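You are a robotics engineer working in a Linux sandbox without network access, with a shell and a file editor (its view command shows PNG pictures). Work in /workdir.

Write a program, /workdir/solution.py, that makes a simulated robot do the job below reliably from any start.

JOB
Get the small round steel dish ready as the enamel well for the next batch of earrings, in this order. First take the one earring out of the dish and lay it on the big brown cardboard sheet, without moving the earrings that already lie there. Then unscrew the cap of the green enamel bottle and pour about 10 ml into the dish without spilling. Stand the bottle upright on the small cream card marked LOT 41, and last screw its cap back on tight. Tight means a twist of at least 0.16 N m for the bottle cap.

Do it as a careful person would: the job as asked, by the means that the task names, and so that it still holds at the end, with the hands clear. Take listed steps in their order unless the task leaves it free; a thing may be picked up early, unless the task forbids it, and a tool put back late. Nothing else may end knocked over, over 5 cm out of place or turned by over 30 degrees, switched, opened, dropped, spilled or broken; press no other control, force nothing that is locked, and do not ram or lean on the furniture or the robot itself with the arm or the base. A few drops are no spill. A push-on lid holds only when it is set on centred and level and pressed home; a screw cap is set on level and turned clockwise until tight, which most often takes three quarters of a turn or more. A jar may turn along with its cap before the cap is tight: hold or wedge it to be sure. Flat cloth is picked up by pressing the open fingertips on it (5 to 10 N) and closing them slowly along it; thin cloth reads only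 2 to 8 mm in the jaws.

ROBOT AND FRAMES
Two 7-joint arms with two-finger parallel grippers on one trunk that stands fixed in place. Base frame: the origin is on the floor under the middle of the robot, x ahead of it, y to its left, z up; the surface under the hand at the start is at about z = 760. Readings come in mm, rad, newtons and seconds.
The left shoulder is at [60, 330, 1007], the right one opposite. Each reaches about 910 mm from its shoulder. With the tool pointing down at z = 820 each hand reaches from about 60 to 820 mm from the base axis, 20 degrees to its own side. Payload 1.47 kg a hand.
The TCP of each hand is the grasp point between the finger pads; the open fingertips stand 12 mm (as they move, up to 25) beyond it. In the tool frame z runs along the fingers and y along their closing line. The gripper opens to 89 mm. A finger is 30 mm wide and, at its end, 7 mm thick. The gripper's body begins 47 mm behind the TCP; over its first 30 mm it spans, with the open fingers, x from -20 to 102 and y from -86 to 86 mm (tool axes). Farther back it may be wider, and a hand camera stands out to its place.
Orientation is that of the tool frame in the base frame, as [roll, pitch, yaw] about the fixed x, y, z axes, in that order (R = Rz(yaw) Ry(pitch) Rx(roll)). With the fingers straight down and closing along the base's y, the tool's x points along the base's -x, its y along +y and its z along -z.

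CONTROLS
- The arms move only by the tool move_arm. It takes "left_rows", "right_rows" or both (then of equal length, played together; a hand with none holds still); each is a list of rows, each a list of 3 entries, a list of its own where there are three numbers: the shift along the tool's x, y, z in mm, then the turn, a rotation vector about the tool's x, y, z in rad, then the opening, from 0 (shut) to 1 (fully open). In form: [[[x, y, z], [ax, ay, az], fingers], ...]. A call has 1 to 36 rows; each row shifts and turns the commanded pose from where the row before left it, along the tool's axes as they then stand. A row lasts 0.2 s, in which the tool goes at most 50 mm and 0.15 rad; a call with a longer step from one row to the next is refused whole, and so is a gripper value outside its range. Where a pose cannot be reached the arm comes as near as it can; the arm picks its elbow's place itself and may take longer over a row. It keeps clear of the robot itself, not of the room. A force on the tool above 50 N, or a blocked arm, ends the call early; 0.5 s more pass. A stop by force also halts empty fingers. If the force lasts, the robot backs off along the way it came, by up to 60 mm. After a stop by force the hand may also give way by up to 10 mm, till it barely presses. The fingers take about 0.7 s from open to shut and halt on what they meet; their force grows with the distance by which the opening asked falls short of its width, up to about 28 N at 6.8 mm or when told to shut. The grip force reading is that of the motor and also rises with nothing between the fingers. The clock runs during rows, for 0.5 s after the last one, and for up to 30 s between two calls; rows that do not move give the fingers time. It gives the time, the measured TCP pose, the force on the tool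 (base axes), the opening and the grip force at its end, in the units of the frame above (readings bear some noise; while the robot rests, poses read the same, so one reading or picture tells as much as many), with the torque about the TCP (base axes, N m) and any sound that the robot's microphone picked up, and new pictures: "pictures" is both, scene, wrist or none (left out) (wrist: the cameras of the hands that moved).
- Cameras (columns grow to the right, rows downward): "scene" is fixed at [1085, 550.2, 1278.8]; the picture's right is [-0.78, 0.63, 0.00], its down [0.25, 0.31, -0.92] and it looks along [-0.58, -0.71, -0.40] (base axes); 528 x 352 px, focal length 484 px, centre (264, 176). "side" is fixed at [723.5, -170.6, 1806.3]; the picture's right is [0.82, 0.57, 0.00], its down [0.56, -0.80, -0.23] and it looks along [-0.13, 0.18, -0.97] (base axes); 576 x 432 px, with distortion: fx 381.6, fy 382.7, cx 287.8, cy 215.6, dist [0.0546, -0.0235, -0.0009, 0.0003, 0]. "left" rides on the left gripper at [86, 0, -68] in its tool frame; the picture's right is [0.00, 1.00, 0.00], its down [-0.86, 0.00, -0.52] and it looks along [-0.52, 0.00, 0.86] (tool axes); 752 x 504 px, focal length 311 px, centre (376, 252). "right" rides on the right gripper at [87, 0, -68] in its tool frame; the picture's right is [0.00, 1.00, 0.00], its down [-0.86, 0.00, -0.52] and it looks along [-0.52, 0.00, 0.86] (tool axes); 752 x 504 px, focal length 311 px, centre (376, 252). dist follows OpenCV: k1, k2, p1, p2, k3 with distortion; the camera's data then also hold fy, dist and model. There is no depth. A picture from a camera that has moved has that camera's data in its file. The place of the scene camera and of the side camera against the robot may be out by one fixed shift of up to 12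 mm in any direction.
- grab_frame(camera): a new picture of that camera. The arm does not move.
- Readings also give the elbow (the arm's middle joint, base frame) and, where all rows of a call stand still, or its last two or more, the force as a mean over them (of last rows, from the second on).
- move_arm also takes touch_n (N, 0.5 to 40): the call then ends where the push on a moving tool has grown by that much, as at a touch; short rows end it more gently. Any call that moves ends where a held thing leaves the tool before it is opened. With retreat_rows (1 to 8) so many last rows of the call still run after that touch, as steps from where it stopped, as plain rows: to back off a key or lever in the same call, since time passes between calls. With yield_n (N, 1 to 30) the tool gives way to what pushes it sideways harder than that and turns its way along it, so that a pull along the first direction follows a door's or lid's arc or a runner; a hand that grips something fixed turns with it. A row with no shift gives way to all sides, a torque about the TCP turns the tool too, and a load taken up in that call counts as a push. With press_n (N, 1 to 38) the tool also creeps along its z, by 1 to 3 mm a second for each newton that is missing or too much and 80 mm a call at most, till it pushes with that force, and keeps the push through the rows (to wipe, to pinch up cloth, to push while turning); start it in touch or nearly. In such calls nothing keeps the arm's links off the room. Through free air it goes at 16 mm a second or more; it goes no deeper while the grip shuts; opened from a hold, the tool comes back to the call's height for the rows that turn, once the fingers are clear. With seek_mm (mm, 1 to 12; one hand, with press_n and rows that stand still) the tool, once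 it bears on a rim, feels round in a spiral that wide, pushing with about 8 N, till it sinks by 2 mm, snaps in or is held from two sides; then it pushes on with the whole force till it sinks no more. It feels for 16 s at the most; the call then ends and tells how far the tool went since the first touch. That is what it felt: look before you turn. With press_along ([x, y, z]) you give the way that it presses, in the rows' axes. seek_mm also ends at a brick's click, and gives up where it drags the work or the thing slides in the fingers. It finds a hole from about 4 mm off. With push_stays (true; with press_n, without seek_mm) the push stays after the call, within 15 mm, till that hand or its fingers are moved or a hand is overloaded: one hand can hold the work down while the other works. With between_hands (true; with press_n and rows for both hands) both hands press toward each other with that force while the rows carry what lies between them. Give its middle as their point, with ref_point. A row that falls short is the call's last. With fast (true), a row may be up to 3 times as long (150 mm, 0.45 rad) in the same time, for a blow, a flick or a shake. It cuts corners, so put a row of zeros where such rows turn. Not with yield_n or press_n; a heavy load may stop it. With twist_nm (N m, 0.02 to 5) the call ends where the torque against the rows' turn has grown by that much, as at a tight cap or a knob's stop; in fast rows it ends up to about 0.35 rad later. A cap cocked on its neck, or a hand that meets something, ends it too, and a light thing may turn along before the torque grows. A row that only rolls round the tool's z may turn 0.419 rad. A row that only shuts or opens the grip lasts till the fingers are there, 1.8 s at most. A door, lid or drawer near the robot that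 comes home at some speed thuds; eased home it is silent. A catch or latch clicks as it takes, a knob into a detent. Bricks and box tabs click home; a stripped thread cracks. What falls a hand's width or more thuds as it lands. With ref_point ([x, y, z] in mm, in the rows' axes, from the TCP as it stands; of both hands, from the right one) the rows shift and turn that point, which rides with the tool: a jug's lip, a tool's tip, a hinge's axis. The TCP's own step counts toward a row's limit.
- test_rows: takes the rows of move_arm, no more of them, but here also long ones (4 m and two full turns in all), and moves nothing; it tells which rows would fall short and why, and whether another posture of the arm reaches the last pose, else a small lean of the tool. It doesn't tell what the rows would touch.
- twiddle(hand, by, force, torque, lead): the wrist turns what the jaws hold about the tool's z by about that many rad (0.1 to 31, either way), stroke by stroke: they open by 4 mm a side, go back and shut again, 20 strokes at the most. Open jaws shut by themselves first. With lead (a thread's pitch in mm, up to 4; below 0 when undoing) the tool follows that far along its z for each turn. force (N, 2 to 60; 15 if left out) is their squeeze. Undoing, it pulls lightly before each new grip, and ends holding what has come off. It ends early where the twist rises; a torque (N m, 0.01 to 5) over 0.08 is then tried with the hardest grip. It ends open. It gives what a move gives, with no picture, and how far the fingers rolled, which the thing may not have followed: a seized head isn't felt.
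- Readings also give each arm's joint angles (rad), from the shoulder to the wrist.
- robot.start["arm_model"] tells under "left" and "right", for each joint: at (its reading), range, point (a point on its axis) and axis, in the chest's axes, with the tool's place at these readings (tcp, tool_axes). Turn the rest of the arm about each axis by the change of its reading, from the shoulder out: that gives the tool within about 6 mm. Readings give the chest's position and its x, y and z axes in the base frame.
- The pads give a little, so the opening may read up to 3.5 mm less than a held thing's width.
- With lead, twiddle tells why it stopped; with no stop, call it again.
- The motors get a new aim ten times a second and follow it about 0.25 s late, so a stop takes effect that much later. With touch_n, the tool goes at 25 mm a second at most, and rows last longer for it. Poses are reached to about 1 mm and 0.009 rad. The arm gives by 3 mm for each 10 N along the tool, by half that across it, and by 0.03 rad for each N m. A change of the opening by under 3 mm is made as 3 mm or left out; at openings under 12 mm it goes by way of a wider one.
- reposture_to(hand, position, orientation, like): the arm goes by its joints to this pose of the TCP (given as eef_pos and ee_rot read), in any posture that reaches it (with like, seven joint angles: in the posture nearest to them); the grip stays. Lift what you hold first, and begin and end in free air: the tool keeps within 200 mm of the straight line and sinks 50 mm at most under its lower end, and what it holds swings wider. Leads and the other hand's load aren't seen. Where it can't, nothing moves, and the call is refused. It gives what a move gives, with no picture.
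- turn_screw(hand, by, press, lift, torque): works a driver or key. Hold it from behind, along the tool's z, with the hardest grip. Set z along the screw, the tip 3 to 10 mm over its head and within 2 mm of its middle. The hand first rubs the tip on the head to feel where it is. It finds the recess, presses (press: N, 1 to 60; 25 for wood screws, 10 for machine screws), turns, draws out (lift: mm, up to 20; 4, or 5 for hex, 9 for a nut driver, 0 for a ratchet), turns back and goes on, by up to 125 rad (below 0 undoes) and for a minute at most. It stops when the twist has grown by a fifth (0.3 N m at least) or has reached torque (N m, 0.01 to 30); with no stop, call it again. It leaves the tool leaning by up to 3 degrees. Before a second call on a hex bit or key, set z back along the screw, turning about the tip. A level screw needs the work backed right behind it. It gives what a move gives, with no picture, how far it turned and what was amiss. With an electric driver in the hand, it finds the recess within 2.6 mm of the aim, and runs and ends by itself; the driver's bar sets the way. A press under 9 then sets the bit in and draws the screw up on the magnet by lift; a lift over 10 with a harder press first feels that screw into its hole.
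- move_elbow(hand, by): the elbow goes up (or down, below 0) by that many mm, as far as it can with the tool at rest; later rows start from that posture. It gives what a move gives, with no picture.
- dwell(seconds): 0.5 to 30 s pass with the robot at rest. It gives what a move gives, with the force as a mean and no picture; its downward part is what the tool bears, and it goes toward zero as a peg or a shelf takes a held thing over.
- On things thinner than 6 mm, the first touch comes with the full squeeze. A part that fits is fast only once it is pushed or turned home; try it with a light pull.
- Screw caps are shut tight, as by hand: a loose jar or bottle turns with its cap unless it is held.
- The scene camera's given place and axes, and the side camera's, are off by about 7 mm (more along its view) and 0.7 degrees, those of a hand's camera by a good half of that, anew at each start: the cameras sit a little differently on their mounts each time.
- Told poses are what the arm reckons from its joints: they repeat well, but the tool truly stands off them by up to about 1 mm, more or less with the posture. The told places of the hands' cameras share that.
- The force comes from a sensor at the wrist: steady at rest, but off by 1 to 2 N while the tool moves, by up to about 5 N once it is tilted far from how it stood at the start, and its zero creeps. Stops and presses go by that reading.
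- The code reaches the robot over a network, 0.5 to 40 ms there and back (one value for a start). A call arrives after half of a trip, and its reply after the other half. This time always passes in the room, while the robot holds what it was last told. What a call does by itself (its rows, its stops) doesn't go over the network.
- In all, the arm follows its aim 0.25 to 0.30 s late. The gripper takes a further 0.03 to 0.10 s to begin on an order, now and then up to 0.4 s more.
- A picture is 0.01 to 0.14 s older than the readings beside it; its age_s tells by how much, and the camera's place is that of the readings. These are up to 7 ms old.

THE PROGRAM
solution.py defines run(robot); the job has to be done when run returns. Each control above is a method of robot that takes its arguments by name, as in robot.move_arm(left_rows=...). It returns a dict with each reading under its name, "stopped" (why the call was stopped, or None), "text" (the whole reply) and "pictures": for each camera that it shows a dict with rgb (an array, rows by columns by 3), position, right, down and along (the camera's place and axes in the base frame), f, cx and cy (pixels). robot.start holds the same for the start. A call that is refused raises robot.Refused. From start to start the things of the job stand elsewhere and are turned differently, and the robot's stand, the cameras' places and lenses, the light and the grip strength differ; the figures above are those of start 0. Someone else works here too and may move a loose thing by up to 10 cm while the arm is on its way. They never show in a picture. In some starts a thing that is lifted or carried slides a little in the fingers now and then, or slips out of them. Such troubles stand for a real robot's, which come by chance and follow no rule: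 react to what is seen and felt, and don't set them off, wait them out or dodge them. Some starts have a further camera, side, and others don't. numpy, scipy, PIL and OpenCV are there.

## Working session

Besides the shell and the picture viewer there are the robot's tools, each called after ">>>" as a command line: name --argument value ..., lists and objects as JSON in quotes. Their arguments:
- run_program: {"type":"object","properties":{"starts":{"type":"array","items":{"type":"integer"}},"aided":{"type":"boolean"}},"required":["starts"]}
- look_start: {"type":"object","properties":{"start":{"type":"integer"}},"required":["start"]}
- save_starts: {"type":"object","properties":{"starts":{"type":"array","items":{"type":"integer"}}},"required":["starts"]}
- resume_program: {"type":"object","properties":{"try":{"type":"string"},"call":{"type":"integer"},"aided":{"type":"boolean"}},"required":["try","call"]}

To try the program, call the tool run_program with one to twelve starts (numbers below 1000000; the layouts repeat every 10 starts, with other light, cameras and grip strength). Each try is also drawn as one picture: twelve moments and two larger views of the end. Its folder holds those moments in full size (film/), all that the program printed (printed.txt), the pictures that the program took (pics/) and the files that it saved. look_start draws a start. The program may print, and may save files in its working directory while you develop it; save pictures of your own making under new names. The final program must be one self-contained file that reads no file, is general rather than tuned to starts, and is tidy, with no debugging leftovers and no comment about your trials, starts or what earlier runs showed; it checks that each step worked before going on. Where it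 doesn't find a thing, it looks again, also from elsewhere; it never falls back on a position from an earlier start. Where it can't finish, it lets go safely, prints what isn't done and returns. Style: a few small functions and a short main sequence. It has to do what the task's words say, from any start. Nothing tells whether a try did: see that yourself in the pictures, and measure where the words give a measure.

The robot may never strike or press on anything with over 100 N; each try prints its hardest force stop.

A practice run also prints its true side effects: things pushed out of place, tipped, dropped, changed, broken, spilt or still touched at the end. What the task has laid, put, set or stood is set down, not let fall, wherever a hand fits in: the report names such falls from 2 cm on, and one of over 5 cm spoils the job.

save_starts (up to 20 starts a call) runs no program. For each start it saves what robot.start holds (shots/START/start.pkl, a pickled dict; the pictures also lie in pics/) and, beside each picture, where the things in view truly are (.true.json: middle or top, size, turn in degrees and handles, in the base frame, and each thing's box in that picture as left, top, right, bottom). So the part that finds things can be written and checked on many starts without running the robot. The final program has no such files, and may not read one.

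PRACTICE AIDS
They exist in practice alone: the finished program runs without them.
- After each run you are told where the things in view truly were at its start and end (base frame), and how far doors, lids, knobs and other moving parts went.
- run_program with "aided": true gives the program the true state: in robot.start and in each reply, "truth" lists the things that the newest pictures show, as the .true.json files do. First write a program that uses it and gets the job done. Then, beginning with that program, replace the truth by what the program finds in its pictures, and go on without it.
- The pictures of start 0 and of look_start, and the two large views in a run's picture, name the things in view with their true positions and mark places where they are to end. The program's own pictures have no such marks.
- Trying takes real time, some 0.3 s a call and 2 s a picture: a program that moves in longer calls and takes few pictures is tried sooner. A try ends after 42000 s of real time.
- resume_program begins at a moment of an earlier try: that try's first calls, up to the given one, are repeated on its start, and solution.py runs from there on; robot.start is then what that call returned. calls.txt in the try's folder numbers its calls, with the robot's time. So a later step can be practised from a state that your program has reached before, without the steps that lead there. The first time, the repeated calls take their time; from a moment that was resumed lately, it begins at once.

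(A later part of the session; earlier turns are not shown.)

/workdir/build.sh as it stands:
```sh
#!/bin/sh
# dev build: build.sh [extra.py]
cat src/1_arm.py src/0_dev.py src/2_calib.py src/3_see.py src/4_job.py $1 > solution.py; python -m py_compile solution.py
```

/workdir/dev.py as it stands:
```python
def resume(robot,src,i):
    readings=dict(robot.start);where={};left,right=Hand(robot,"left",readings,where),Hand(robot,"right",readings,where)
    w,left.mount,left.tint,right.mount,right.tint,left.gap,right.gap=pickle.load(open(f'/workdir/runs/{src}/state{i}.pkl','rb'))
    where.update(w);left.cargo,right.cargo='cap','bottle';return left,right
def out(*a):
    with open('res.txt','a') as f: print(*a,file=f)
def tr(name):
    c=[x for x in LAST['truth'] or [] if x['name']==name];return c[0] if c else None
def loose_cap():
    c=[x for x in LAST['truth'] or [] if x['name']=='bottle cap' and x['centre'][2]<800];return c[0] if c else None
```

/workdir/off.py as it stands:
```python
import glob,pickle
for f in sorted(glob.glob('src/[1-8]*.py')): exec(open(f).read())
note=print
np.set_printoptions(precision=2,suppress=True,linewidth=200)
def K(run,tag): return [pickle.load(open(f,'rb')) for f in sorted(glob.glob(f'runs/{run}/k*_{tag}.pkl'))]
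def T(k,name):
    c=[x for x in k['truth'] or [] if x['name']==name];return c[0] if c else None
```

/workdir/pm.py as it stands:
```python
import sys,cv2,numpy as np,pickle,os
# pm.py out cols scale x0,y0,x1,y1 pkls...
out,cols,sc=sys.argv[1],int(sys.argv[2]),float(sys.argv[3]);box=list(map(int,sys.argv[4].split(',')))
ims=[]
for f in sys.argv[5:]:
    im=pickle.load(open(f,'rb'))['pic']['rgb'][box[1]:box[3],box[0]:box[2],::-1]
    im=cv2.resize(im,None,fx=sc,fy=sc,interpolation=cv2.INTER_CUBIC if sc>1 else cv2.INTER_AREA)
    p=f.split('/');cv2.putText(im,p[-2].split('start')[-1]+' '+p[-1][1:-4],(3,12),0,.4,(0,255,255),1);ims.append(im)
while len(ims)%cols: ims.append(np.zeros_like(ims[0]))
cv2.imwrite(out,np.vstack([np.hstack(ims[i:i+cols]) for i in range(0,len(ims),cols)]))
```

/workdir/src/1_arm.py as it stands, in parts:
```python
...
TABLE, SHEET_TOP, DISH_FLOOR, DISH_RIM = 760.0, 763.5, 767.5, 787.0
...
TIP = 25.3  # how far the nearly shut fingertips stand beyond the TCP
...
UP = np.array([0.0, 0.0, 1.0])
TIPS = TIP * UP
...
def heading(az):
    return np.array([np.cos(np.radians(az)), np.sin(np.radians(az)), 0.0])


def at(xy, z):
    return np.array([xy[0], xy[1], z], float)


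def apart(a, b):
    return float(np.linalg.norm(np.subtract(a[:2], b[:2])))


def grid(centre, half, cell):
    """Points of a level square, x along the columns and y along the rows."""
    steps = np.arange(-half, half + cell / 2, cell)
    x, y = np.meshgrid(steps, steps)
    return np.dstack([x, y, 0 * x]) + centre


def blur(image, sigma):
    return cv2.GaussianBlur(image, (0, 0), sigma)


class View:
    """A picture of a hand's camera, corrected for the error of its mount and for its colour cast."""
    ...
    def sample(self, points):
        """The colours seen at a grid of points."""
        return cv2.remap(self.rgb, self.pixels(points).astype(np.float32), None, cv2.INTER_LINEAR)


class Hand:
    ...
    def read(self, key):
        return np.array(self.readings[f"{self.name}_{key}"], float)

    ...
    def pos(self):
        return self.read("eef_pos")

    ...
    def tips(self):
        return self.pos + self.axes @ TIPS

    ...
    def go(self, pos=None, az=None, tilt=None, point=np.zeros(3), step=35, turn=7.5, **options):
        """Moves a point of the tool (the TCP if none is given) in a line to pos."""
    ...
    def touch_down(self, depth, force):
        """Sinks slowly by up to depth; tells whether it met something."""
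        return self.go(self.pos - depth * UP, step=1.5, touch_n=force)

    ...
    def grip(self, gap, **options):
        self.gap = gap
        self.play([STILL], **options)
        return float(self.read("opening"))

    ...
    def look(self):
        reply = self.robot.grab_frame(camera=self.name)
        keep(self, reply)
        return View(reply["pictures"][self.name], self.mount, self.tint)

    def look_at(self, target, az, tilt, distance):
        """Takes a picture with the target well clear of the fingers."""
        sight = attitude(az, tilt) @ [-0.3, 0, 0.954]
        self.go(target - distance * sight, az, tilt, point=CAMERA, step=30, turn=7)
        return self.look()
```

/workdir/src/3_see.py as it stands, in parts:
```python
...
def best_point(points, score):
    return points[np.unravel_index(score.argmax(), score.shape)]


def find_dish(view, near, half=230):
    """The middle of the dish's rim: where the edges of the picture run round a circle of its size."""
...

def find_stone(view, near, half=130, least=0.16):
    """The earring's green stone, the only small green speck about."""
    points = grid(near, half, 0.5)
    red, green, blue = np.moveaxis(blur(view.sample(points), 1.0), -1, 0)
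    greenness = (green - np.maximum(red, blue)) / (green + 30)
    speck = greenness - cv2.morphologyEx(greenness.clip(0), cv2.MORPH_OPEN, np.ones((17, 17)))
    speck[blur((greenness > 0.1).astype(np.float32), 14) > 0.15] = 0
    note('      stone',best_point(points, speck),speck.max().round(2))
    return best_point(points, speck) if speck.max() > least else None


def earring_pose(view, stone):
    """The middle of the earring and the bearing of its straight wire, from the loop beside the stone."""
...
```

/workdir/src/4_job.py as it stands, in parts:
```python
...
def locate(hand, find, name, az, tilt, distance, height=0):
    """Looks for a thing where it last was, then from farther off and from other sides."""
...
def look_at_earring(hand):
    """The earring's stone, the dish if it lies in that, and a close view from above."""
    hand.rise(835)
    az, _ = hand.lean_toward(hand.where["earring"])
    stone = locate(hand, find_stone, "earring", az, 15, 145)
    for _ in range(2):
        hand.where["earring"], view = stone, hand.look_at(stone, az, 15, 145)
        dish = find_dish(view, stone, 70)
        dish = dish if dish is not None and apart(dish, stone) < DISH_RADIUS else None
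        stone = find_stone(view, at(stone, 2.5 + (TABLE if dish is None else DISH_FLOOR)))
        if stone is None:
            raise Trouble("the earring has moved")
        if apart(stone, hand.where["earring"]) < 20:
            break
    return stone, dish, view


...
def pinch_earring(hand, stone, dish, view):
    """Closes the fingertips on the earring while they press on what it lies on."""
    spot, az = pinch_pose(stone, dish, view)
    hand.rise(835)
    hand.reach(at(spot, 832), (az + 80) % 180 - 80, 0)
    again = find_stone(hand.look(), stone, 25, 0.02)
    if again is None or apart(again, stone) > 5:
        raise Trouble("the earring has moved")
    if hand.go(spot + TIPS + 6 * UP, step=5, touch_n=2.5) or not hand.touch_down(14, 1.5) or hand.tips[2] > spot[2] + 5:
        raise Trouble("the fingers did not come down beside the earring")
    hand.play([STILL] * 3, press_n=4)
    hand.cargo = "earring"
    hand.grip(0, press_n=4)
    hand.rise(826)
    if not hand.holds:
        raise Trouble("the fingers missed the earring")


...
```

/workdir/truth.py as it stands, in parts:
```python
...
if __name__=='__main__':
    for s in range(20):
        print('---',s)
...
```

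>>> run_program --starts '[20,21,22,24]' --aided true

```text
start 20: the program ran to its end; ended at 96 s after 74 calls; force stops 0; side effects: none; picture: runs/024_start20/film.png
truly, at the start (base frame, mm): green earring middle [590.0, -60.0, 769.0], turned 90.0 degrees; cardboard sheet middle [758.0, -183.0, 762.0], turned 90.0 degrees; green enamel bottle middle [639.0, 145.0, 806.0], turned -72.0 degrees; steel dish middle [590.0, -60.0, 774.0], turned 90.0 degrees; lot card middle [480.0, 20.0, 760.0], turned 90.0 degrees; bottle cap middle [515.0, 330.0, 852.0], turned 90.0 degrees; bottle cap middle [570.0, 275.0, 852.0], turned 90.0 degrees; bottle cap middle [639.0, 145.0, 848.0], turned -72.0 degrees; black enamel bottle middle [515.0, 330.0, 808.0], turned 90.0 degrees; yellow enamel bottle middle [570.0, 275.0, 808.0], turned 90.0 degrees; bottle cap middle [575.0, 385.0, 852.0], turned 90.0 degrees; bottle cap middle [510.0, 450.0, 864.0], turned -90.0 degrees; spray button middle [685.0, 87.0, 861.0], slid to -0.0 (shut 0.0, open 5.0); white enamel bottle middle [575.0, 385.0, 808.0], turned 90.0 degrees
truly, at the end (base frame, mm): green earring middle [618.0, -59.0, 772.0], turned -165.0 degrees; cardboard sheet middle [758.0, -183.0, 762.0], turned 90.0 degrees; green enamel bottle middle [639.0, 145.0, 806.0], turned -72.0 degrees; steel dish middle [595.0, -68.0, 774.0], turned 98.0 degrees; lot card middle [480.0, 20.0, 760.0], turned 90.0 degrees; bottle cap middle [515.0, 330.0, 852.0], turned 90.0 degrees; spray button middle [685.0, 87.0, 861.0], slid to -0.0 (shut 0.0, open 5.0); red earring middle [713.0, -24.0, 772.0], turned -55.0 degrees; red earring middle [712.0, -33.0, 768.0], turned -22.0 degrees; red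 earring middle [715.0, -25.0, 769.0], turned -87.0 degrees; red earring middle [713.0, -34.0, 762.0], turned -101.0 degrees; red earring middle [726.0, -38.0, 771.0], turned 82.0 degrees; red earring middle [712.0, -23.0, 762.0], turned 94.0 degrees; red earring middle [716.0, -26.0, 764.0], turned -7.0 degrees; red earring middle [722.0, -35.0, 766.0], turned -49.0 degrees; red earring middle [726.0, -17.0, 770.0], turned -125.0 degrees
truly, parts that move: spray button slides from 0 (shut) to 5 (open) mm: -0 at the start, -0 to -0 on the way, -0 at the end
Not done: t (stopped in row 1 (right hand): the held thing left the tool; the commanded pose is now the measured one).

start 21: the program ran to its end; ended at 122 s after 98 calls; force stops 0; side effects: none; picture: runs/024_start21/film.png
truly, at the start (base frame, mm): green earring middle [640.0, -60.0, 769.0], turned 90.0 degrees; cardboard sheet middle [808.0, -183.0, 762.0], turned 90.0 degrees; green enamel bottle middle [718.0, 210.0, 806.0], turned 7.0 degrees; steel dish middle [640.0, -60.0, 774.0], turned 90.0 degrees; lot card middle [532.0, 69.0, 760.0], turned -114.0 degrees; bottle cap middle [565.0, 330.0, 852.0], turned 90.0 degrees; bottle cap middle [620.0, 275.0, 852.0], turned 90.0 degrees; black enamel bottle middle [565.0, 330.0, 808.0], turned 90.0 degrees; bottle cap middle [560.0, 450.0, 864.0], turned -90.0 degrees; yellow enamel bottle middle [620.0, 275.0, 808.0], turned 90.0 degrees; bottle cap middle [625.0, 385.0, 852.0], turned 90.0 degrees; hardener bottle middle [560.0, 450.0, 814.0], turned -90.0 degrees; white enamel bottle middle [625.0, 385.0, 808.0], turned 90.0 degrees; bottle cap middle [718.0, 210.0, 848.0], turned 7.0 degrees; spray button middle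 [735.0, 87.0, 861.0], slid to -0.0 (shut 0.0, open 5.0); wooden stirrer middle [565.0, 547.0, 828.0], turned 90.0 degrees
truly, at the end (base frame, mm): green earring middle [613.0, -36.0, 771.0], turned 64.0 degrees; cardboard sheet middle [808.0, -183.0, 762.0], turned 90.0 degrees; green enamel bottle middle [718.0, 210.0, 806.0], turned 7.0 degrees; steel dish middle [634.0, -49.0, 774.0], turned 84.0 degrees; lot card middle [532.0, 69.0, 760.0], turned -114.0 degrees; red earring middle [763.0, -24.0, 772.0], turned -55.0 degrees; red earring middle [762.0, -33.0, 768.0], turned -22.0 degrees; red earring middle [762.0, -23.0, 762.0], turned 94.0 degrees; red earring middle [767.0, -12.0, 765.0], turned 136.0 degrees; red earring middle [776.0, -38.0, 771.0], turned 82.0 degrees; red earring middle [776.0, -17.0, 770.0], turned -125.0 degrees; red earring middle [776.0, -34.0, 769.0], turned 25.0 degrees; red earring middle [773.0, -12.0, 770.0], turned 30.0 degrees; thinner spray bottle middle [735.0, 87.0, 805.0], turned 30.0 degrees; red earring middle [778.0, -14.0, 768.0], turned -30.0 degrees; red earring middle [782.0, -24.0, 765.0], turned -86.0 degrees
truly, parts that move: spray button slides from 0 (shut) to 5 (open) mm: -0 at the start, -0 to -0 on the way, -0 at the end
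Done.

start 22: the program ran to its end; ended at 353 s after 342 calls; force stops 0; side effects: earring dish was pushed out of place; picture: runs/024_start22/film.png
truly, at the start (base frame, mm): green earring middle [590.0, -60.0, 769.0], turned 90.0 degrees; cardboard sheet middle [758.0, -183.0, 762.0], turned 90.0 degrees; green enamel bottle middle [802.0, 65.0, 806.0], turned -55.0 degrees; steel dish middle [590.0, -60.0, 774.0], turned 90.0 degrees; lot card middle [483.0, -7.0, 760.0], turned 8.0 degrees; bottle cap middle [570.0, 275.0, 852.0], turned 90.0 degrees; bottle cap middle [515.0, 330.0, 852.0], turned 90.0 degrees; spray button middle [685.0, 87.0, 861.0], slid to -0.0 (shut 0.0, open 5.0); yellow enamel bottle middle [570.0, 275.0, 808.0], turned 90.0 degrees; black enamel bottle middle [515.0, 330.0, 808.0], turned 90.0 degrees; bottle cap middle [575.0, 385.0, 852.0], turned 90.0 degrees; thinner spray bottle middle [685.0, 87.0, 805.0], turned 30.0 degrees; bottle cap middle [510.0, 450.0, 864.0], turned -90.0 degrees; bottle cap middle [742.0, 125.0, 837.0], turned 90.0 degrees; white enamel bottle middle [575.0, 385.0, 808.0], turned 90.0 degrees
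truly, at the end (base frame, mm): green earring middle [494.0, -43.0, 773.0], turned -2.0 degrees; cardboard sheet middle [758.0, -183.0, 762.0], turned 90.0 degrees; green enamel bottle middle [802.0, 65.0, 806.0], turned -55.0 degrees; steel dish middle [520.0, -32.0, 774.0], turned 85.0 degrees; lot card middle [450.0, 10.0, 760.0], turned -1.0 degrees; bottle cap middle [515.0, 330.0, 852.0], turned 90.0 degrees; red earring middle [713.0, -24.0, 772.0], turned -55.0 degrees; red earring middle [712.0, -23.0, 762.0], turned 94.0 degrees; red earring middle [712.0, -33.0, 768.0], turned -22.0 degrees; red earring middle [717.0, -12.0, 765.0], turned 136.0 degrees; thinner spray bottle middle [685.0, 87.0, 805.0], turned 30.0 degrees; spray button middle [685.0, 87.0, 861.0], slid to -0.0 (shut 0.0, open 5.0); red earring middle [726.0, -17.0, 770.0], turned -125.0 degrees; red earring middle [726.0, -38.0, 771.0], turned 82.0 degrees; red earring middle [723.0, -12.0, 770.0], turned 30.0 degrees; red earring middle [726.0, -34.0, 769.0], turned 25.0 degrees
truly, parts that move: spray button slides from 0 (shut) to 5 (open) mm: -0 at the start, -0 to -0 on the way, -0 at the end
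Done.

start 24: the program ran to its end; ended at 393 s after 350 calls; force stops 0; side effects: earring dish was pushed out of place; picture: runs/024_start24/film.png
truly, at the start (base frame, mm): green earring middle [590.0, -110.0, 769.0], turned 90.0 degrees; cardboard sheet middle [758.0, -233.0, 762.0], turned 90.0 degrees; green enamel bottle middle [828.0, 103.0, 806.0], turned -35.0 degrees; steel dish middle [590.0, -110.0, 774.0], turned 90.0 degrees; lot card middle [471.0, 1.0, 760.0], turned 84.0 degrees; bottle cap middle [515.0, 280.0, 852.0], turned 90.0 degrees; bottle cap middle [570.0, 225.0, 852.0], turned 90.0 degrees; black enamel bottle middle [515.0, 280.0, 808.0], turned 90.0 degrees; yellow enamel bottle middle [570.0, 225.0, 808.0], turned 90.0 degrees; bottle cap middle [575.0, 335.0, 852.0], turned 90.0 degrees; bottle cap middle [510.0, 400.0, 864.0], turned -90.0 degrees; spray button middle [685.0, 37.0, 861.0], slid to -0.0 (shut 0.0, open 5.0); white enamel bottle middle [575.0, 335.0, 808.0], turned 90.0 degrees; hardener bottle middle [510.0, 400.0, 814.0], turned -90.0 degrees; cigarette butt middle [575.0, -490.0, 767.0], turned -20.0 degrees; thinner spray bottle middle [685.0, 37.0, 805.0], turned 30.0 degrees
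truly, at the end (base frame, mm): green earring middle [688.0, -25.0, 774.0], turned -147.0 degrees; cardboard sheet middle [758.0, -233.0, 762.0], turned 90.0 degrees; green enamel bottle middle [828.0, 103.0, 806.0], turned -35.0 degrees; steel dish middle [686.0, -45.0, 774.0], turned 91.0 degrees; lot card middle [471.0, 1.0, 760.0], turned 84.0 degrees; thinner spray bottle middle [685.0, 37.0, 805.0], turned 30.0 degrees; spray button middle [685.0, 37.0, 861.0], slid to -0.0 (shut 0.0, open 5.0); red earring middle [724.0, -61.0, 765.0], turned 130.0 degrees; red earring middle [721.0, -77.0, 772.0], turned -93.0 degrees; red earring middle [718.0, -73.0, 762.0], turned 92.0 degrees; red earring middle [730.0, -67.0, 770.0], turned -132.0 degrees; red earring middle [734.0, -66.0, 768.0], turned 170.0 degrees; red earring middle [714.0, -85.0, 766.0], turned -39.0 degrees; red earring middle [728.0, -62.0, 763.0], turned -72.0 degrees; red earring middle [732.0, -64.0, 769.0], turned -38.0 degrees; toothpick middle [721.0, 5.0, 761.0], turned 117.0 degrees
truly, parts that move: spray button slides from 0 (shut) to 5 (open) mm: -0 at the start, -0 to -0 on the way, -0 at the end
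Done.
```

```bash
cd /workdir; for s in 20 21 22 24; do echo == $s; cut -c1-420 runs/024_start$s/res.txt | sed "s/fingers did not come/WALL/g; s/fingers missed the e/MISS/g; s/earring has moved/MOVED/g"; done; tail -14 runs/024_start20/log.txt | cut -c1-200
```

```text
== 20
0 [off 0 t14 z769 dev 0] HELD dish 2
1 [off 20 t14 z769 dev -66] HELD dish 7
== 21
0 [off 0 t14 z769 dev 0] HELD dish 1
1 [off 12 t14 z769 dev 0] HELD dish 9
2 [off 19 t14 z769 dev 48] ped in row 1 (right  [off 26 t90 z773 dev 0] MISS LOST the MOVED {'name': 'green earring', 'centre': [613.0, -36.0, 771.0], 'size': [15.0, 17.0, 6.0], 'yaw': 64.0, 'tilt': 155, 'foot_top_z': [763.0, 778.0]}
== 22
0 [off 0 t14 z769 dev 0] HELD dish 0
1 [off 23 t14 z769 dev 66] HELD dish 3
2 [off 19 t14 z769 dev -30] HELD dish 5
3 [off 19 t166 z769 dev 36] HELD dish 7
4 [off 23 t90 z774 dev 0] HELD dish 7
5 [off 18 t90 z773 dev -24] HELD dish 6
6 [off 21 t53 z773 dev -72] HELD dish 5
7 [off 24 t33 z771 dev -18] MISS [off 25 t90 z773 dev -30] MISS [off 25 t90 z774 dev 30] ped in row 2 (right  [off 28 t53 z773 dev -54] ped in row 2 (right  [off 28 t53 z773 dev -60] ped in row 2 (right  [off 28 t53 z773 dev 0] ped in row 2 (right  [off 29 t53 z773 dev 0] ped in row 2 (right  dish 37
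8 [off 29 t53 z773 dev 0] ped in row 2 (right  [off 28 t53 z773 dev -6] ped in row 2 (right  [off 29 t53 z773 dev -6] ped in row 2 (right  [off 28 t53 z773 dev 0] ped in row 2 (right  [off 28 t53 z773 dev 0] MISS [off 28 t53 z773 dev 0] ped in row 2 (right  [off 28 t53 z773 dev 24] ped in row 2 (right  dish 74
== 24
0 [off 0 t14 z769 dev 0] HELD dish 0
1 [off 11 t14 z769 dev 0] HELD dish 15
2 [off 17 t14 z769 dev -60] MISS [off 25 t31 z771 dev 0] ped in row 2 (right  [off 21 t14 z769 dev -24] HELD dish 27
3 [off 19 t90 z773 dev -54] HELD dish 34
4 [off 22 t90 z773 dev 72] HELD dish 36
5 [off 6 t166 z769 dev 0] HELD dish 47
6 [off 23 t90 z774 dev 0] HELD dish 56
7 [off 27 t127 z773 dev 36] ped in row 1 (right  [off 28 t127 z773 dev 72] ped in row 2 (right  [off 27 t127 z773 dev 72] ped in row 2 (right  [off 27 t127 z773 dev 72] WALL SPIKE [off 27 t127 z773 dev 66] WALL SPIKE [off 27 t127 z773 dev 0] WALL SPIKE [off 27 t127 z773 dev 30] WALL SPIKE dish 87
8 [off 27 t127 z773 dev 72] WALL SPIKE [off 27 t127 z773 dev 30] WALL SPIKE [off 27 t127 z773 dev 0] MISS [off 27 t127 z773 dev 78] WALL SPIKE [off 27 t127 z773 dev -84] ped in row 2 (right  [off 27 t127 z773 dev 72] MISS [off 26 t90 z773 dev 6] HELD dish 114
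      earring 172 -1 18.3
  81.4 r pinch_earring/rise go [536.0, -112.0, 835.0, 26.0, 15.0] err [0.1, -0.2, -0.9] 0.5 gap 24>23.9 F [-0.1, 0.4, -0.4] Mz -0.01  
  84.0 r trials/pinch_earring go [589.0, -76.0, 832.0, -44.0, 0.0] err [0.2, 0.3, 1.0] 0.1 gap 24>23.9 F [-0.4, -0.1, 0.0] Mz -0.01  
    pic 18 trials-pinch_earring 
      stone [592.  -85.5 770. ] 0.31
  86.0 r trials/pinch_earring go [589.0, -76.0, 799.0, -44.0, -0.0] err [-0.2, -0.6, -0.3] 0.2 gap 24>23.9 F [0.1, 0.4, 0.1] Mz 0.0 {'touch_n': 2.5} 
  87.9 r pinch_earring/touch_down go [589.0, -76.0, 784.0, -44.0, 0.0] err [-0.5, -0.5, 7.6] 0.1 gap 24>23.9 F [-0.6, -0.3, 0.4] Mz 0.0 {'touch_n': 1.5} STOP  the force on the tool changed by as much 
  89.0 r trials/pinch_earring at [589.0, -76.8, 792.0] [-44.0, 0.0] gap 24>24.4 F [-2.3, -0.7, 4.8] Mz -0.02 {'press_n': 4} 
  90.2 r pinch_earring/grip at [591.3, -76.3, 794.7] [-44.0, -0.0] gap 0>2.8 F [0.7, -0.6, 5.6] Mz 0.0 {'press_n': 4} 
  91.2 r pinch_earring/rise go [591.0, -76.0, 826.0, -44.0, -0.0] SHORT err [-2.4, -0.1, -4.5] 0.3 gap 0>0.0 F [-0.5, 0.0, -0.6] Mz 0.0  
  91.7 r trials/rise go [589.0, -76.0, 835.0, -44.0, -0.0] err [0.5, 0.1, -5.5] 0.1 gap 0>0.0 F [0.3, 0.0, -0.5] Mz 0.0  STOP  the held thing left the tool; the commanded pose is now the measured 
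  92.5 l let_go/grip at [379.7, 289.1, 1000.6] [340.0, -0.0] gap 24>23.9 F [0.3, 0.0, 0.0] Mz 0.0  
  93.6 r let_go/grip at [589.1, -75.9, 829.2] [-44.0, -0.0] gap 50>50.4 F [-0.2, -0.2, -0.2] Mz 0.0  
  95.6 r let_go/rise go [589.0, -76.0, 950.0, -44.0, -0.0] err [-0.4, -0.2, 0.5] 0.0 gap 50>50.4 F [0.0, 0.4, -0.3] Mz 0.0  
```

```bash
cd /workdir; tail -22 runs/024_start21/log.txt | grep -v " go " | cut -c1-150; python pm.py v/a.png 4 1.6 280,90,470,280 $(ls runs/024_start21/k*look_at_earring*.pkl | tail -4) $(ls runs/024_start22/k*trials-look_at_earring.pkl | tail -11 | head -2) $(ls runs/024_start24/k*trials-look_at_earring.pkl | tail -11 | head -2)
```

```text
     TRUE steel dish (634.0, -49.0, 774.0, 84.0, 0)
    pic 22 look_at_earring-locate 
      stone [613.4484518  -31.00732771 760.        ] 0.15
    pic 23 look_at_earring-locate 
      stone [611.9484518  -33.50732771 760.        ] 0.11
    pic 24 look_at_earring-locate 
      stone [613.9484518  -34.50732771 760.        ] 0.08
    pic 25 look_at_earring-locate 
      stone [610.4484518  -37.50732771 760.        ] 0.07
    pic 26 look_at_earring-locate 
      stone [607.4484518  -29.00732771 760.        ] 0.09
    pic 27 look_at_earring-locate 
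      stone [614.4484518  -31.50732771 760.        ] 0.29
    pic 28 trials-look_at_earring 
      dish [632.4484518  -47.50732771 787.        ] 0.75
      stone [613.9484518  -29.50732771 770.        ] 0.15
```

View /workdir/v/a.png

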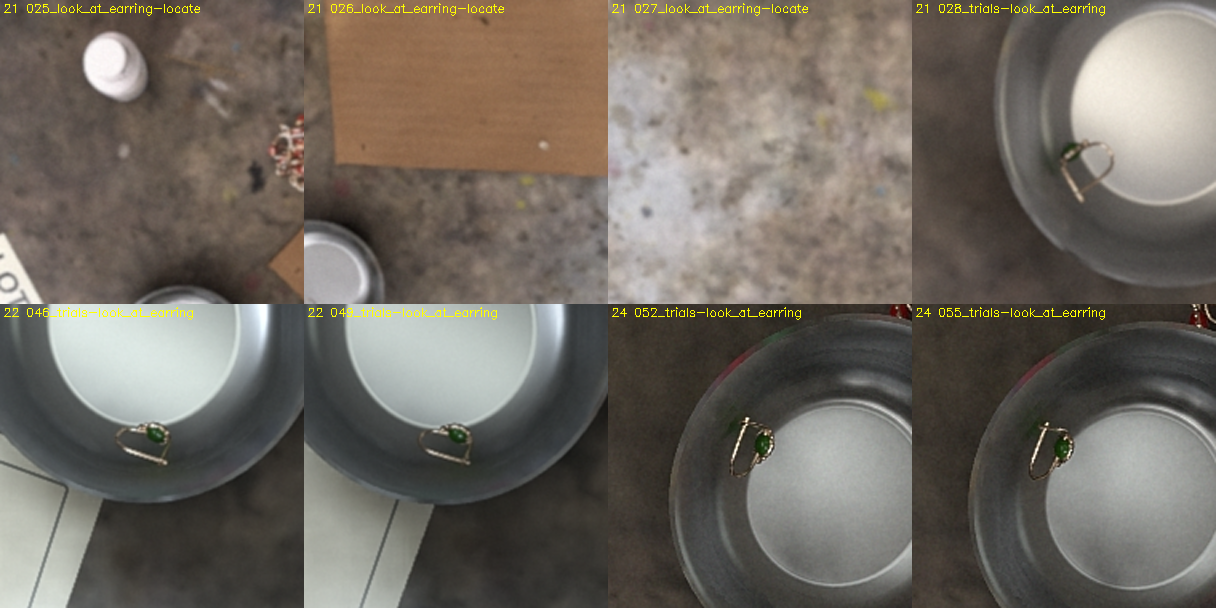

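```bash
cd /workdir; cat > t15.py <<'E'
from off import *
import off
T1=[];D=[]
for f in sorted(glob.glob('runs/0[12][2469]*/k*look_at_earring*.pkl')+glob.glob('runs/02[34]*/k*look_at_earring*.pkl')):
    k=pickle.load(open(f,'rb'));e=T(k,'green earring')
    if e is None or e['centre'][2]>780: continue
    view=View(k['pic'],k['mount'],k['tint']);c=np.array(e['centre'])
    if np.linalg.norm(view.origin-c)>190: continue
    points = grid(c, 130, 0.5)
    red, green, blue = np.moveaxis(blur(view.sample(points), 1.0), -1, 0)
    greenness = (green - np.maximum(red, blue)) / (green + 30)
    speck = greenness - cv2.morphologyEx(greenness.clip(0), cv2.MORPH_OPEN, np.ones((17, 17)))
    speck[blur((greenness > 0.1).astype(np.float32), 14) > 0.15] = 0
    r=np.linalg.norm(points-c,axis=2)
    T1.append((speck[r<14].max(),f[5:21],e['tilt']));far=np.where(r>=14,speck,0);D.append((far.max(),f[5:21],(best_point(points,far)-c)[:2].round()))
print(len(T1));print([(round(float(a),2),b,c) for a,b,c in sorted(T1)[:14]]);print([(round(float(a),2),b,c.tolist()) for a,b,c in sorted(D,key=lambda x:-x[0])[:14]])
E
python t15.py
```

```text
510
[(0.15, '024_start21/k022', 155), (0.15, '024_start21/k022', 155), (0.15, '024_start21/k028', 155), (0.15, '024_start21/k028', 155), (0.16, '016_start22/k035', 90), (0.17, '024_start21/k012', 14), (0.17, '024_start21/k012', 14), (0.18, '024_start21/k020', 90), (0.18, '024_start21/k020', 90), (0.18, '016_start22/k045', 90), (0.18, '016_start22/k026', 90), (0.19, '016_start22/k032', 90), (0.2, '016_start22/k044', 90), (0.2, '016_start26/k026', 90)]
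[(0.13, '016_start22/k047', [42.0, 17.0]), (0.12, '016_start22/k048', [41.0, 18.0]), (0.12, '024_start24/k023', [10.0, 10.0]), (0.12, '024_start24/k023', [10.0, 10.0]), (0.12, '016_start22/k044', [36.0, 21.0]), (0.11, '016_start22/k045', [36.0, 20.0]), (0.1, '014_start32/k009', [38.0, 23.0]), (0.1, '016_start22/k039', [34.0, 21.0]), (0.1, '016_start22/k014', [36.0, 30.0]), (0.09, '024_start24/k022', [10.0, 10.0]), (0.09, '024_start24/k022', [10.0, 10.0]), (0.09, '024_start24/k054', [26.0, 7.0]), (0.09, '024_start24/k054', [26.0, 7.0]), (0.09, '016_start22/k015', [36.0, 28.0])]
```

```bash
cd /workdir; sed -i 's/half=130, least=0.16/half=130, least=0.135/' src/3_see.py; cat > e18.py <<'E'
VARS=[(14,4,22),(13,1.5,22),(16,5,24),(12,0,20)]
def trials(left,h):
    rng=np.random.default_rng(int(abs(h.mount[0])*1000));k=int(rng.integers(4))
    h.where["dish"] = home = locate(h, find_dish, "dish", 45, 15, 220)
    h.where["earring"] = at(home, DISH_FLOOR + 2.5)
    for n in range(26):
        h.gap=24;h.go(at(h.pos,835),twist_nm=5)
        try: stone,d,view=look_at_earring(h)
        except Trouble as e: out(n,'LOST',e,tr('green earring'));return
        if d is None: out('out of dish');return
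        e0,d0=tr('green earring'),np.array(tr('steel dish')['centre']);off=apart(e0['centre'],d0)
        m,best=earring_pose(view,stone)
        if off<23.5:
            c=np.array(e0['centre']);b=np.degrees(np.arctan2(*(c-d0)[1::-1])) if off>9 else np.degrees(np.arctan2(*(d0-home+rng.normal(0,5,3))[1::-1]))+180
            h.gap=0;h.go(at(d,830),(b+90+80)%180-80,0,twist_nm=5)
            s=d+min(off-18,0)*heading(b) if off>9 else d-19*heading(b)
            h.go(at(s,DISH_FLOOR+TIP+5),step=5,touch_n=2.5);h.touch_down(10,1.5);h.go(h.pos+1.2*UP,twist_nm=5)
            h.go(at(d+rng.uniform(15,19)*heading(b),h.pos[2]),step=4,twist_nm=5);h.go(at(d+10*heading(b),h.pos[2]+3),twist_nm=5)
            continue
        o,z,gap=VARS[k%4];k+=1
        b=np.degrees(np.arctan2(*(m-d)[1::-1]));spot=at(d+o*heading(b),DISH_FLOOR)
        h.gap=gap;h.go(at(spot,830),(b+80)%180-80,0,twist_nm=5)
        met=h.go(spot+TIPS+8*UP,step=5,touch_n=2.5) or h.go(spot+TIPS+(z or -4)*UP,step=1.5,touch_n=1.5)
        z0=h.tips[2]-DISH_FLOOR
        h.cargo='earring';h.grip(0,twist_nm=5);o1=h.read('opening');h.go(at(h.pos,815),step=10,twist_nm=5)
        h.look();e=tr('green earring');d1=np.array(tr('steel dish')['centre']);held=e is None or e['centre'][2]>782
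        out((o,z,gap),f"t{e0['tilt']} off {off:.0f} est {apart(m,d):.0f} stone {apart(stone,d):.0f} met {met} z {z0:.1f} open {o1}>{h.read('opening')} dish {apart(d0,d1):.0f}",'HELD' if held else f"MISS off {apart(e['centre'],d1):.0f} t{e['tilt']}")
        if held:
            h.go(at(d1,815),twist_nm=5);h.go(at(d1,DISH_FLOOR+TIP+14),step=5,touch_n=2.5);h.grip(20,twist_nm=5)
        h.where['earring']=at(d1,770)
STEPS=(STEPS[0],('t',trials))
E
cat dev.py e18.py > v/x.py; ./build.sh v/x.py
```

```text
(no output)
```

>>> run_program --starts '[20,21,22,24]' --aided true

```text
start 20: the program ran to its end; ended at 360 s after 320 calls; force stops 0; side effects: earring dish was pushed out of place; picture: runs/025_start20/film.png
truly, at the start (base frame, mm): green earring middle [590.0, -60.0, 769.0], turned 90.0 degrees; cardboard sheet middle [758.0, -183.0, 762.0], turned 90.0 degrees; green enamel bottle middle [639.0, 145.0, 806.0], turned -72.0 degrees; steel dish middle [590.0, -60.0, 774.0], turned 90.0 degrees; lot card middle [480.0, 20.0, 760.0], turned 90.0 degrees; bottle cap middle [515.0, 330.0, 852.0], turned 90.0 degrees; bottle cap middle [570.0, 275.0, 852.0], turned 90.0 degrees; bottle cap middle [639.0, 145.0, 848.0], turned -72.0 degrees; black enamel bottle middle [515.0, 330.0, 808.0], turned 90.0 degrees; yellow enamel bottle middle [570.0, 275.0, 808.0], turned 90.0 degrees; bottle cap middle [575.0, 385.0, 852.0], turned 90.0 degrees; bottle cap middle [510.0, 450.0, 864.0], turned -90.0 degrees; spray button middle [685.0, 87.0, 861.0], slid to -0.0 (shut 0.0, open 5.0); white enamel bottle middle [575.0, 385.0, 808.0], turned 90.0 degrees
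truly, at the end (base frame, mm): green earring middle [567.0, -326.0, 769.0], turned 48.0 degrees; cardboard sheet middle [758.0, -183.0, 762.0], turned 90.0 degrees; green enamel bottle middle [639.0, 145.0, 806.0], turned -72.0 degrees; steel dish middle [570.0, -306.0, 774.0], turned 73.0 degrees; lot card middle [480.0, 20.0, 760.0], turned 90.0 degrees; cigarette butt middle [575.0, -440.0, 767.0], turned -20.0 degrees; lump of char middle [602.0, -445.0, 767.0], turned 90.0 degrees; black ashtray middle [621.0, -453.0, 774.0], turned 89.0 degrees; twisted foil scrap middle [624.0, -462.0, 768.0], turned 90.0 degrees; cigarette butt middle [668.0, -464.0, 767.0], turned 36.0 degrees; twisted foil scrap middle [626.0, -483.0, 769.0], turned 90.0 degrees; twisted foil scrap middle [653.0, -484.0, 768.0], turned 90.0 degrees; bottle cap middle [515.0, 330.0, 852.0], turned 90.0 degrees; black-dotted earring middle [800.0, -272.0, 766.0], turned 86.0 degrees; black-dotted earring middle [801.0, -258.0, 766.0], turned 95.0 degrees; bottle cap middle [570.0, 275.0, 852.0], turned 90.0 degrees
truly, parts that move: spray button slides from 0 (shut) to 5 (open) mm: -0 at the start, -0 to -0 on the way, -0 at the end
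Done.

start 21: the program ran to its end; ended at 363 s after 326 calls; force stops 0; side effects: earring dish was pushed out of place; picture: runs/025_start21/film.png
truly, at the start (base frame, mm): green earring middle [640.0, -60.0, 769.0], turned 90.0 degrees; cardboard sheet middle [808.0, -183.0, 762.0], turned 90.0 degrees; green enamel bottle middle [718.0, 210.0, 806.0], turned 7.0 degrees; steel dish middle [640.0, -60.0, 774.0], turned 90.0 degrees; lot card middle [532.0, 69.0, 760.0], turned -114.0 degrees; bottle cap middle [565.0, 330.0, 852.0], turned 90.0 degrees; bottle cap middle [620.0, 275.0, 852.0], turned 90.0 degrees; black enamel bottle middle [565.0, 330.0, 808.0], turned 90.0 degrees; bottle cap middle [560.0, 450.0, 864.0], turned -90.0 degrees; yellow enamel bottle middle [620.0, 275.0, 808.0], turned 90.0 degrees; bottle cap middle [625.0, 385.0, 852.0], turned 90.0 degrees; hardener bottle middle [560.0, 450.0, 814.0], turned -90.0 degrees; white enamel bottle middle [625.0, 385.0, 808.0], turned 90.0 degrees; bottle cap middle [718.0, 210.0, 848.0], turned 7.0 degrees; spray button middle [735.0, 87.0, 861.0], slid to -0.0 (shut 0.0, open 5.0); wooden stirrer middle [565.0, 547.0, 828.0], turned 90.0 degrees
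truly, at the end (base frame, mm): green earring middle [613.0, -316.0, 769.0], turned 73.0 degrees; cardboard sheet middle [808.0, -183.0, 762.0], turned 90.0 degrees; green enamel bottle middle [718.0, 210.0, 806.0], turned 7.0 degrees; steel dish middle [618.0, -295.0, 774.0], turned 76.0 degrees; lot card middle [532.0, 69.0, 760.0], turned -114.0 degrees; cigarette butt middle [625.0, -440.0, 767.0], turned -20.0 degrees; black ashtray middle [671.0, -453.0, 774.0], turned 89.0 degrees; twisted foil scrap middle [674.0, -462.0, 768.0], turned 90.0 degrees; cigarette butt middle [718.0, -464.0, 767.0], turned 36.0 degrees; twisted foil scrap middle [676.0, -483.0, 769.0], turned 90.0 degrees; twisted foil scrap middle [703.0, -484.0, 768.0], turned 90.0 degrees; bottle cap middle [565.0, 330.0, 852.0], turned 90.0 degrees; black enamel bottle middle [565.0, 330.0, 808.0], turned 90.0 degrees; bottle cap middle [560.0, 450.0, 864.0], turned -90.0 degrees; bottle cap middle [620.0, 275.0, 852.0], turned 90.0 degrees; bottle cap middle [625.0, 385.0, 852.0], turned 90.0 degrees
truly, parts that move: spray button slides from 0 (shut) to 5 (open) mm: -0 at the start, -0 to -0 on the way, -0 at the end
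Done.

start 22: the program ran to its end; ended at 336 s after 320 calls; force stops 0; side effects: earring dish was pushed out of place; picture: runs/025_start22/film.png
truly, at the start (base frame, mm): green earring middle [590.0, -60.0, 769.0], turned 90.0 degrees; cardboard sheet middle [758.0, -183.0, 762.0], turned 90.0 degrees; green enamel bottle middle [802.0, 65.0, 806.0], turned -55.0 degrees; steel dish middle [590.0, -60.0, 774.0], turned 90.0 degrees; lot card middle [483.0, -7.0, 760.0], turned 8.0 degrees; bottle cap middle [570.0, 275.0, 852.0], turned 90.0 degrees; bottle cap middle [515.0, 330.0, 852.0], turned 90.0 degrees; spray button middle [685.0, 87.0, 861.0], slid to -0.0 (shut 0.0, open 5.0); yellow enamel bottle middle [570.0, 275.0, 808.0], turned 90.0 degrees; black enamel bottle middle [515.0, 330.0, 808.0], turned 90.0 degrees; bottle cap middle [575.0, 385.0, 852.0], turned 90.0 degrees; thinner spray bottle middle [685.0, 87.0, 805.0], turned 30.0 degrees; bottle cap middle [510.0, 450.0, 864.0], turned -90.0 degrees; bottle cap middle [742.0, 125.0, 837.0], turned 90.0 degrees; white enamel bottle middle [575.0, 385.0, 808.0], turned 90.0 degrees
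truly, at the end (base frame, mm): green earring middle [600.0, -292.0, 769.0], turned 57.0 degrees; cardboard sheet middle [758.0, -183.0, 762.0], turned 90.0 degrees; green enamel bottle middle [802.0, 65.0, 806.0], turned -55.0 degrees; steel dish middle [607.0, -272.0, 774.0], turned 56.0 degrees; lot card middle [483.0, -7.0, 760.0], turned 8.0 degrees; cigarette butt middle [575.0, -440.0, 767.0], turned -20.0 degrees; black ashtray middle [621.0, -453.0, 774.0], turned 89.0 degrees; twisted foil scrap middle [624.0, -462.0, 768.0], turned 90.0 degrees; cigarette butt middle [668.0, -464.0, 767.0], turned 36.0 degrees; bottle cap middle [515.0, 330.0, 852.0], turned 90.0 degrees; twisted foil scrap middle [626.0, -483.0, 769.0], turned 90.0 degrees; twisted foil scrap middle [653.0, -484.0, 768.0], turned 90.0 degrees; black-dotted earring middle [800.0, -188.0, 766.0], turned 91.0 degrees; black-dotted earring middle [798.0, -174.0, 766.0], turned 94.0 degrees; black-dotted earring middle [777.0, -130.0, 765.0], turned 91.0 degrees; black-dotted earring middle [800.0, -160.0, 766.0], turned 85.0 degrees
truly, parts that move: spray button slides from 0 (shut) to 5 (open) mm: -0 at the start, -0 to -0 on the way, -0 at the end
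Done.

start 24: the program ran to its end; ended at 341 s after 320 calls; force stops 0; side effects: earring dish was pushed out of place; picture: runs/025_start24/film.png
truly, at the start (base frame, mm): green earring middle [590.0, -110.0, 769.0], turned 90.0 degrees; cardboard sheet middle [758.0, -233.0, 762.0], turned 90.0 degrees; green enamel bottle middle [828.0, 103.0, 806.0], turned -35.0 degrees; steel dish middle [590.0, -110.0, 774.0], turned 90.0 degrees; lot card middle [471.0, 1.0, 760.0], turned 84.0 degrees; bottle cap middle [515.0, 280.0, 852.0], turned 90.0 degrees; bottle cap middle [570.0, 225.0, 852.0], turned 90.0 degrees; black enamel bottle middle [515.0, 280.0, 808.0], turned 90.0 degrees; yellow enamel bottle middle [570.0, 225.0, 808.0], turned 90.0 degrees; bottle cap middle [575.0, 335.0, 852.0], turned 90.0 degrees; bottle cap middle [510.0, 400.0, 864.0], turned -90.0 degrees; spray button middle [685.0, 37.0, 861.0], slid to -0.0 (shut 0.0, open 5.0); white enamel bottle middle [575.0, 335.0, 808.0], turned 90.0 degrees; hardener bottle middle [510.0, 400.0, 814.0], turned -90.0 degrees; cigarette butt middle [575.0, -490.0, 767.0], turned -20.0 degrees; thinner spray bottle middle [685.0, 37.0, 805.0], turned 30.0 degrees
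truly, at the end (base frame, mm): green earring middle [586.0, -390.0, 769.0], turned 61.0 degrees; cardboard sheet middle [758.0, -233.0, 762.0], turned 90.0 degrees; green enamel bottle middle [828.0, 103.0, 806.0], turned -35.0 degrees; steel dish middle [584.0, -371.0, 774.0], turned 86.0 degrees; lot card middle [471.0, 1.0, 760.0], turned 84.0 degrees; cigarette butt middle [575.0, -490.0, 767.0], turned -20.0 degrees; lump of char middle [602.0, -495.0, 767.0], turned 90.0 degrees; lump of char middle [625.0, -498.0, 766.0], turned 130.0 degrees; black ashtray middle [621.0, -503.0, 774.0], turned 89.0 degrees; twisted foil scrap middle [624.0, -512.0, 768.0], turned 90.0 degrees; cigarette butt middle [668.0, -514.0, 767.0], turned 36.0 degrees; twisted foil scrap middle [626.0, -533.0, 769.0], turned 90.0 degrees; twisted foil scrap middle [653.0, -534.0, 768.0], turned 90.0 degrees; bottle cap middle [515.0, 280.0, 852.0], turned 90.0 degrees; bottle cap middle [510.0, 400.0, 864.0], turned -90.0 degrees; black enamel bottle middle [515.0, 280.0, 808.0], turned 90.0 degrees
truly, parts that move: spray button slides from 0 (shut) to 5 (open) mm: -0 at the start, -0 to -0 on the way, -0 at the end
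Done.
```

```bash
cd /workdir; cat runs/025_*/res.txt | sort | cut -c1-150
```

```text
cat: 'runs/025_*/res.txt': No such file or directory
```

```bash
cd /workdir; python - <<'E'
s=open('e18.py').read()
a=s.index("            c=np.array(e0");b=s.index("            continue")
s=s[:a]+"""            try: pinch_earring(h,stone,d,view);out('N',f"t{e0['tilt']} off {off:.0f} HELD");drop(h,d,home,rng)
            except Trouble as e: out('N',f"t{e0['tilt']} off {off:.0f}",str(e)[:40])
"""+s[b:]
a=s.index("            h.go(at(d1,815)");b=s.index("        h.where['earring']=at(d1")
s=s[:a]+"            drop(h,d1,home,rng)\n"+s[b:]
s='''def drop(h,d,home,rng):
    s=find_dish(h.look_at(at(d,770),20,15,160),d,70);d=d if s is None else s
    b=np.degrees(np.arctan2(*(home-d+rng.normal(0,8,3))[1::-1]))
    h.go(at(d,830),(b+90+80)%180-80,0,twist_nm=5)
    h.go(at(d+rng.uniform(24,28)*heading(b),DISH_FLOOR+TIP+21),step=5,touch_n=2.5);h.grip(12,twist_nm=5);h.go(at(h.pos,830),twist_nm=5)
    h.where['earring']=at(d,770)
'''+s.replace('range(26)','range(20)')
open('e18.py','w').write(s)
E
cat dev.py e18.py > v/x.py; ./build.sh v/x.py
```

```text
(no output)
```

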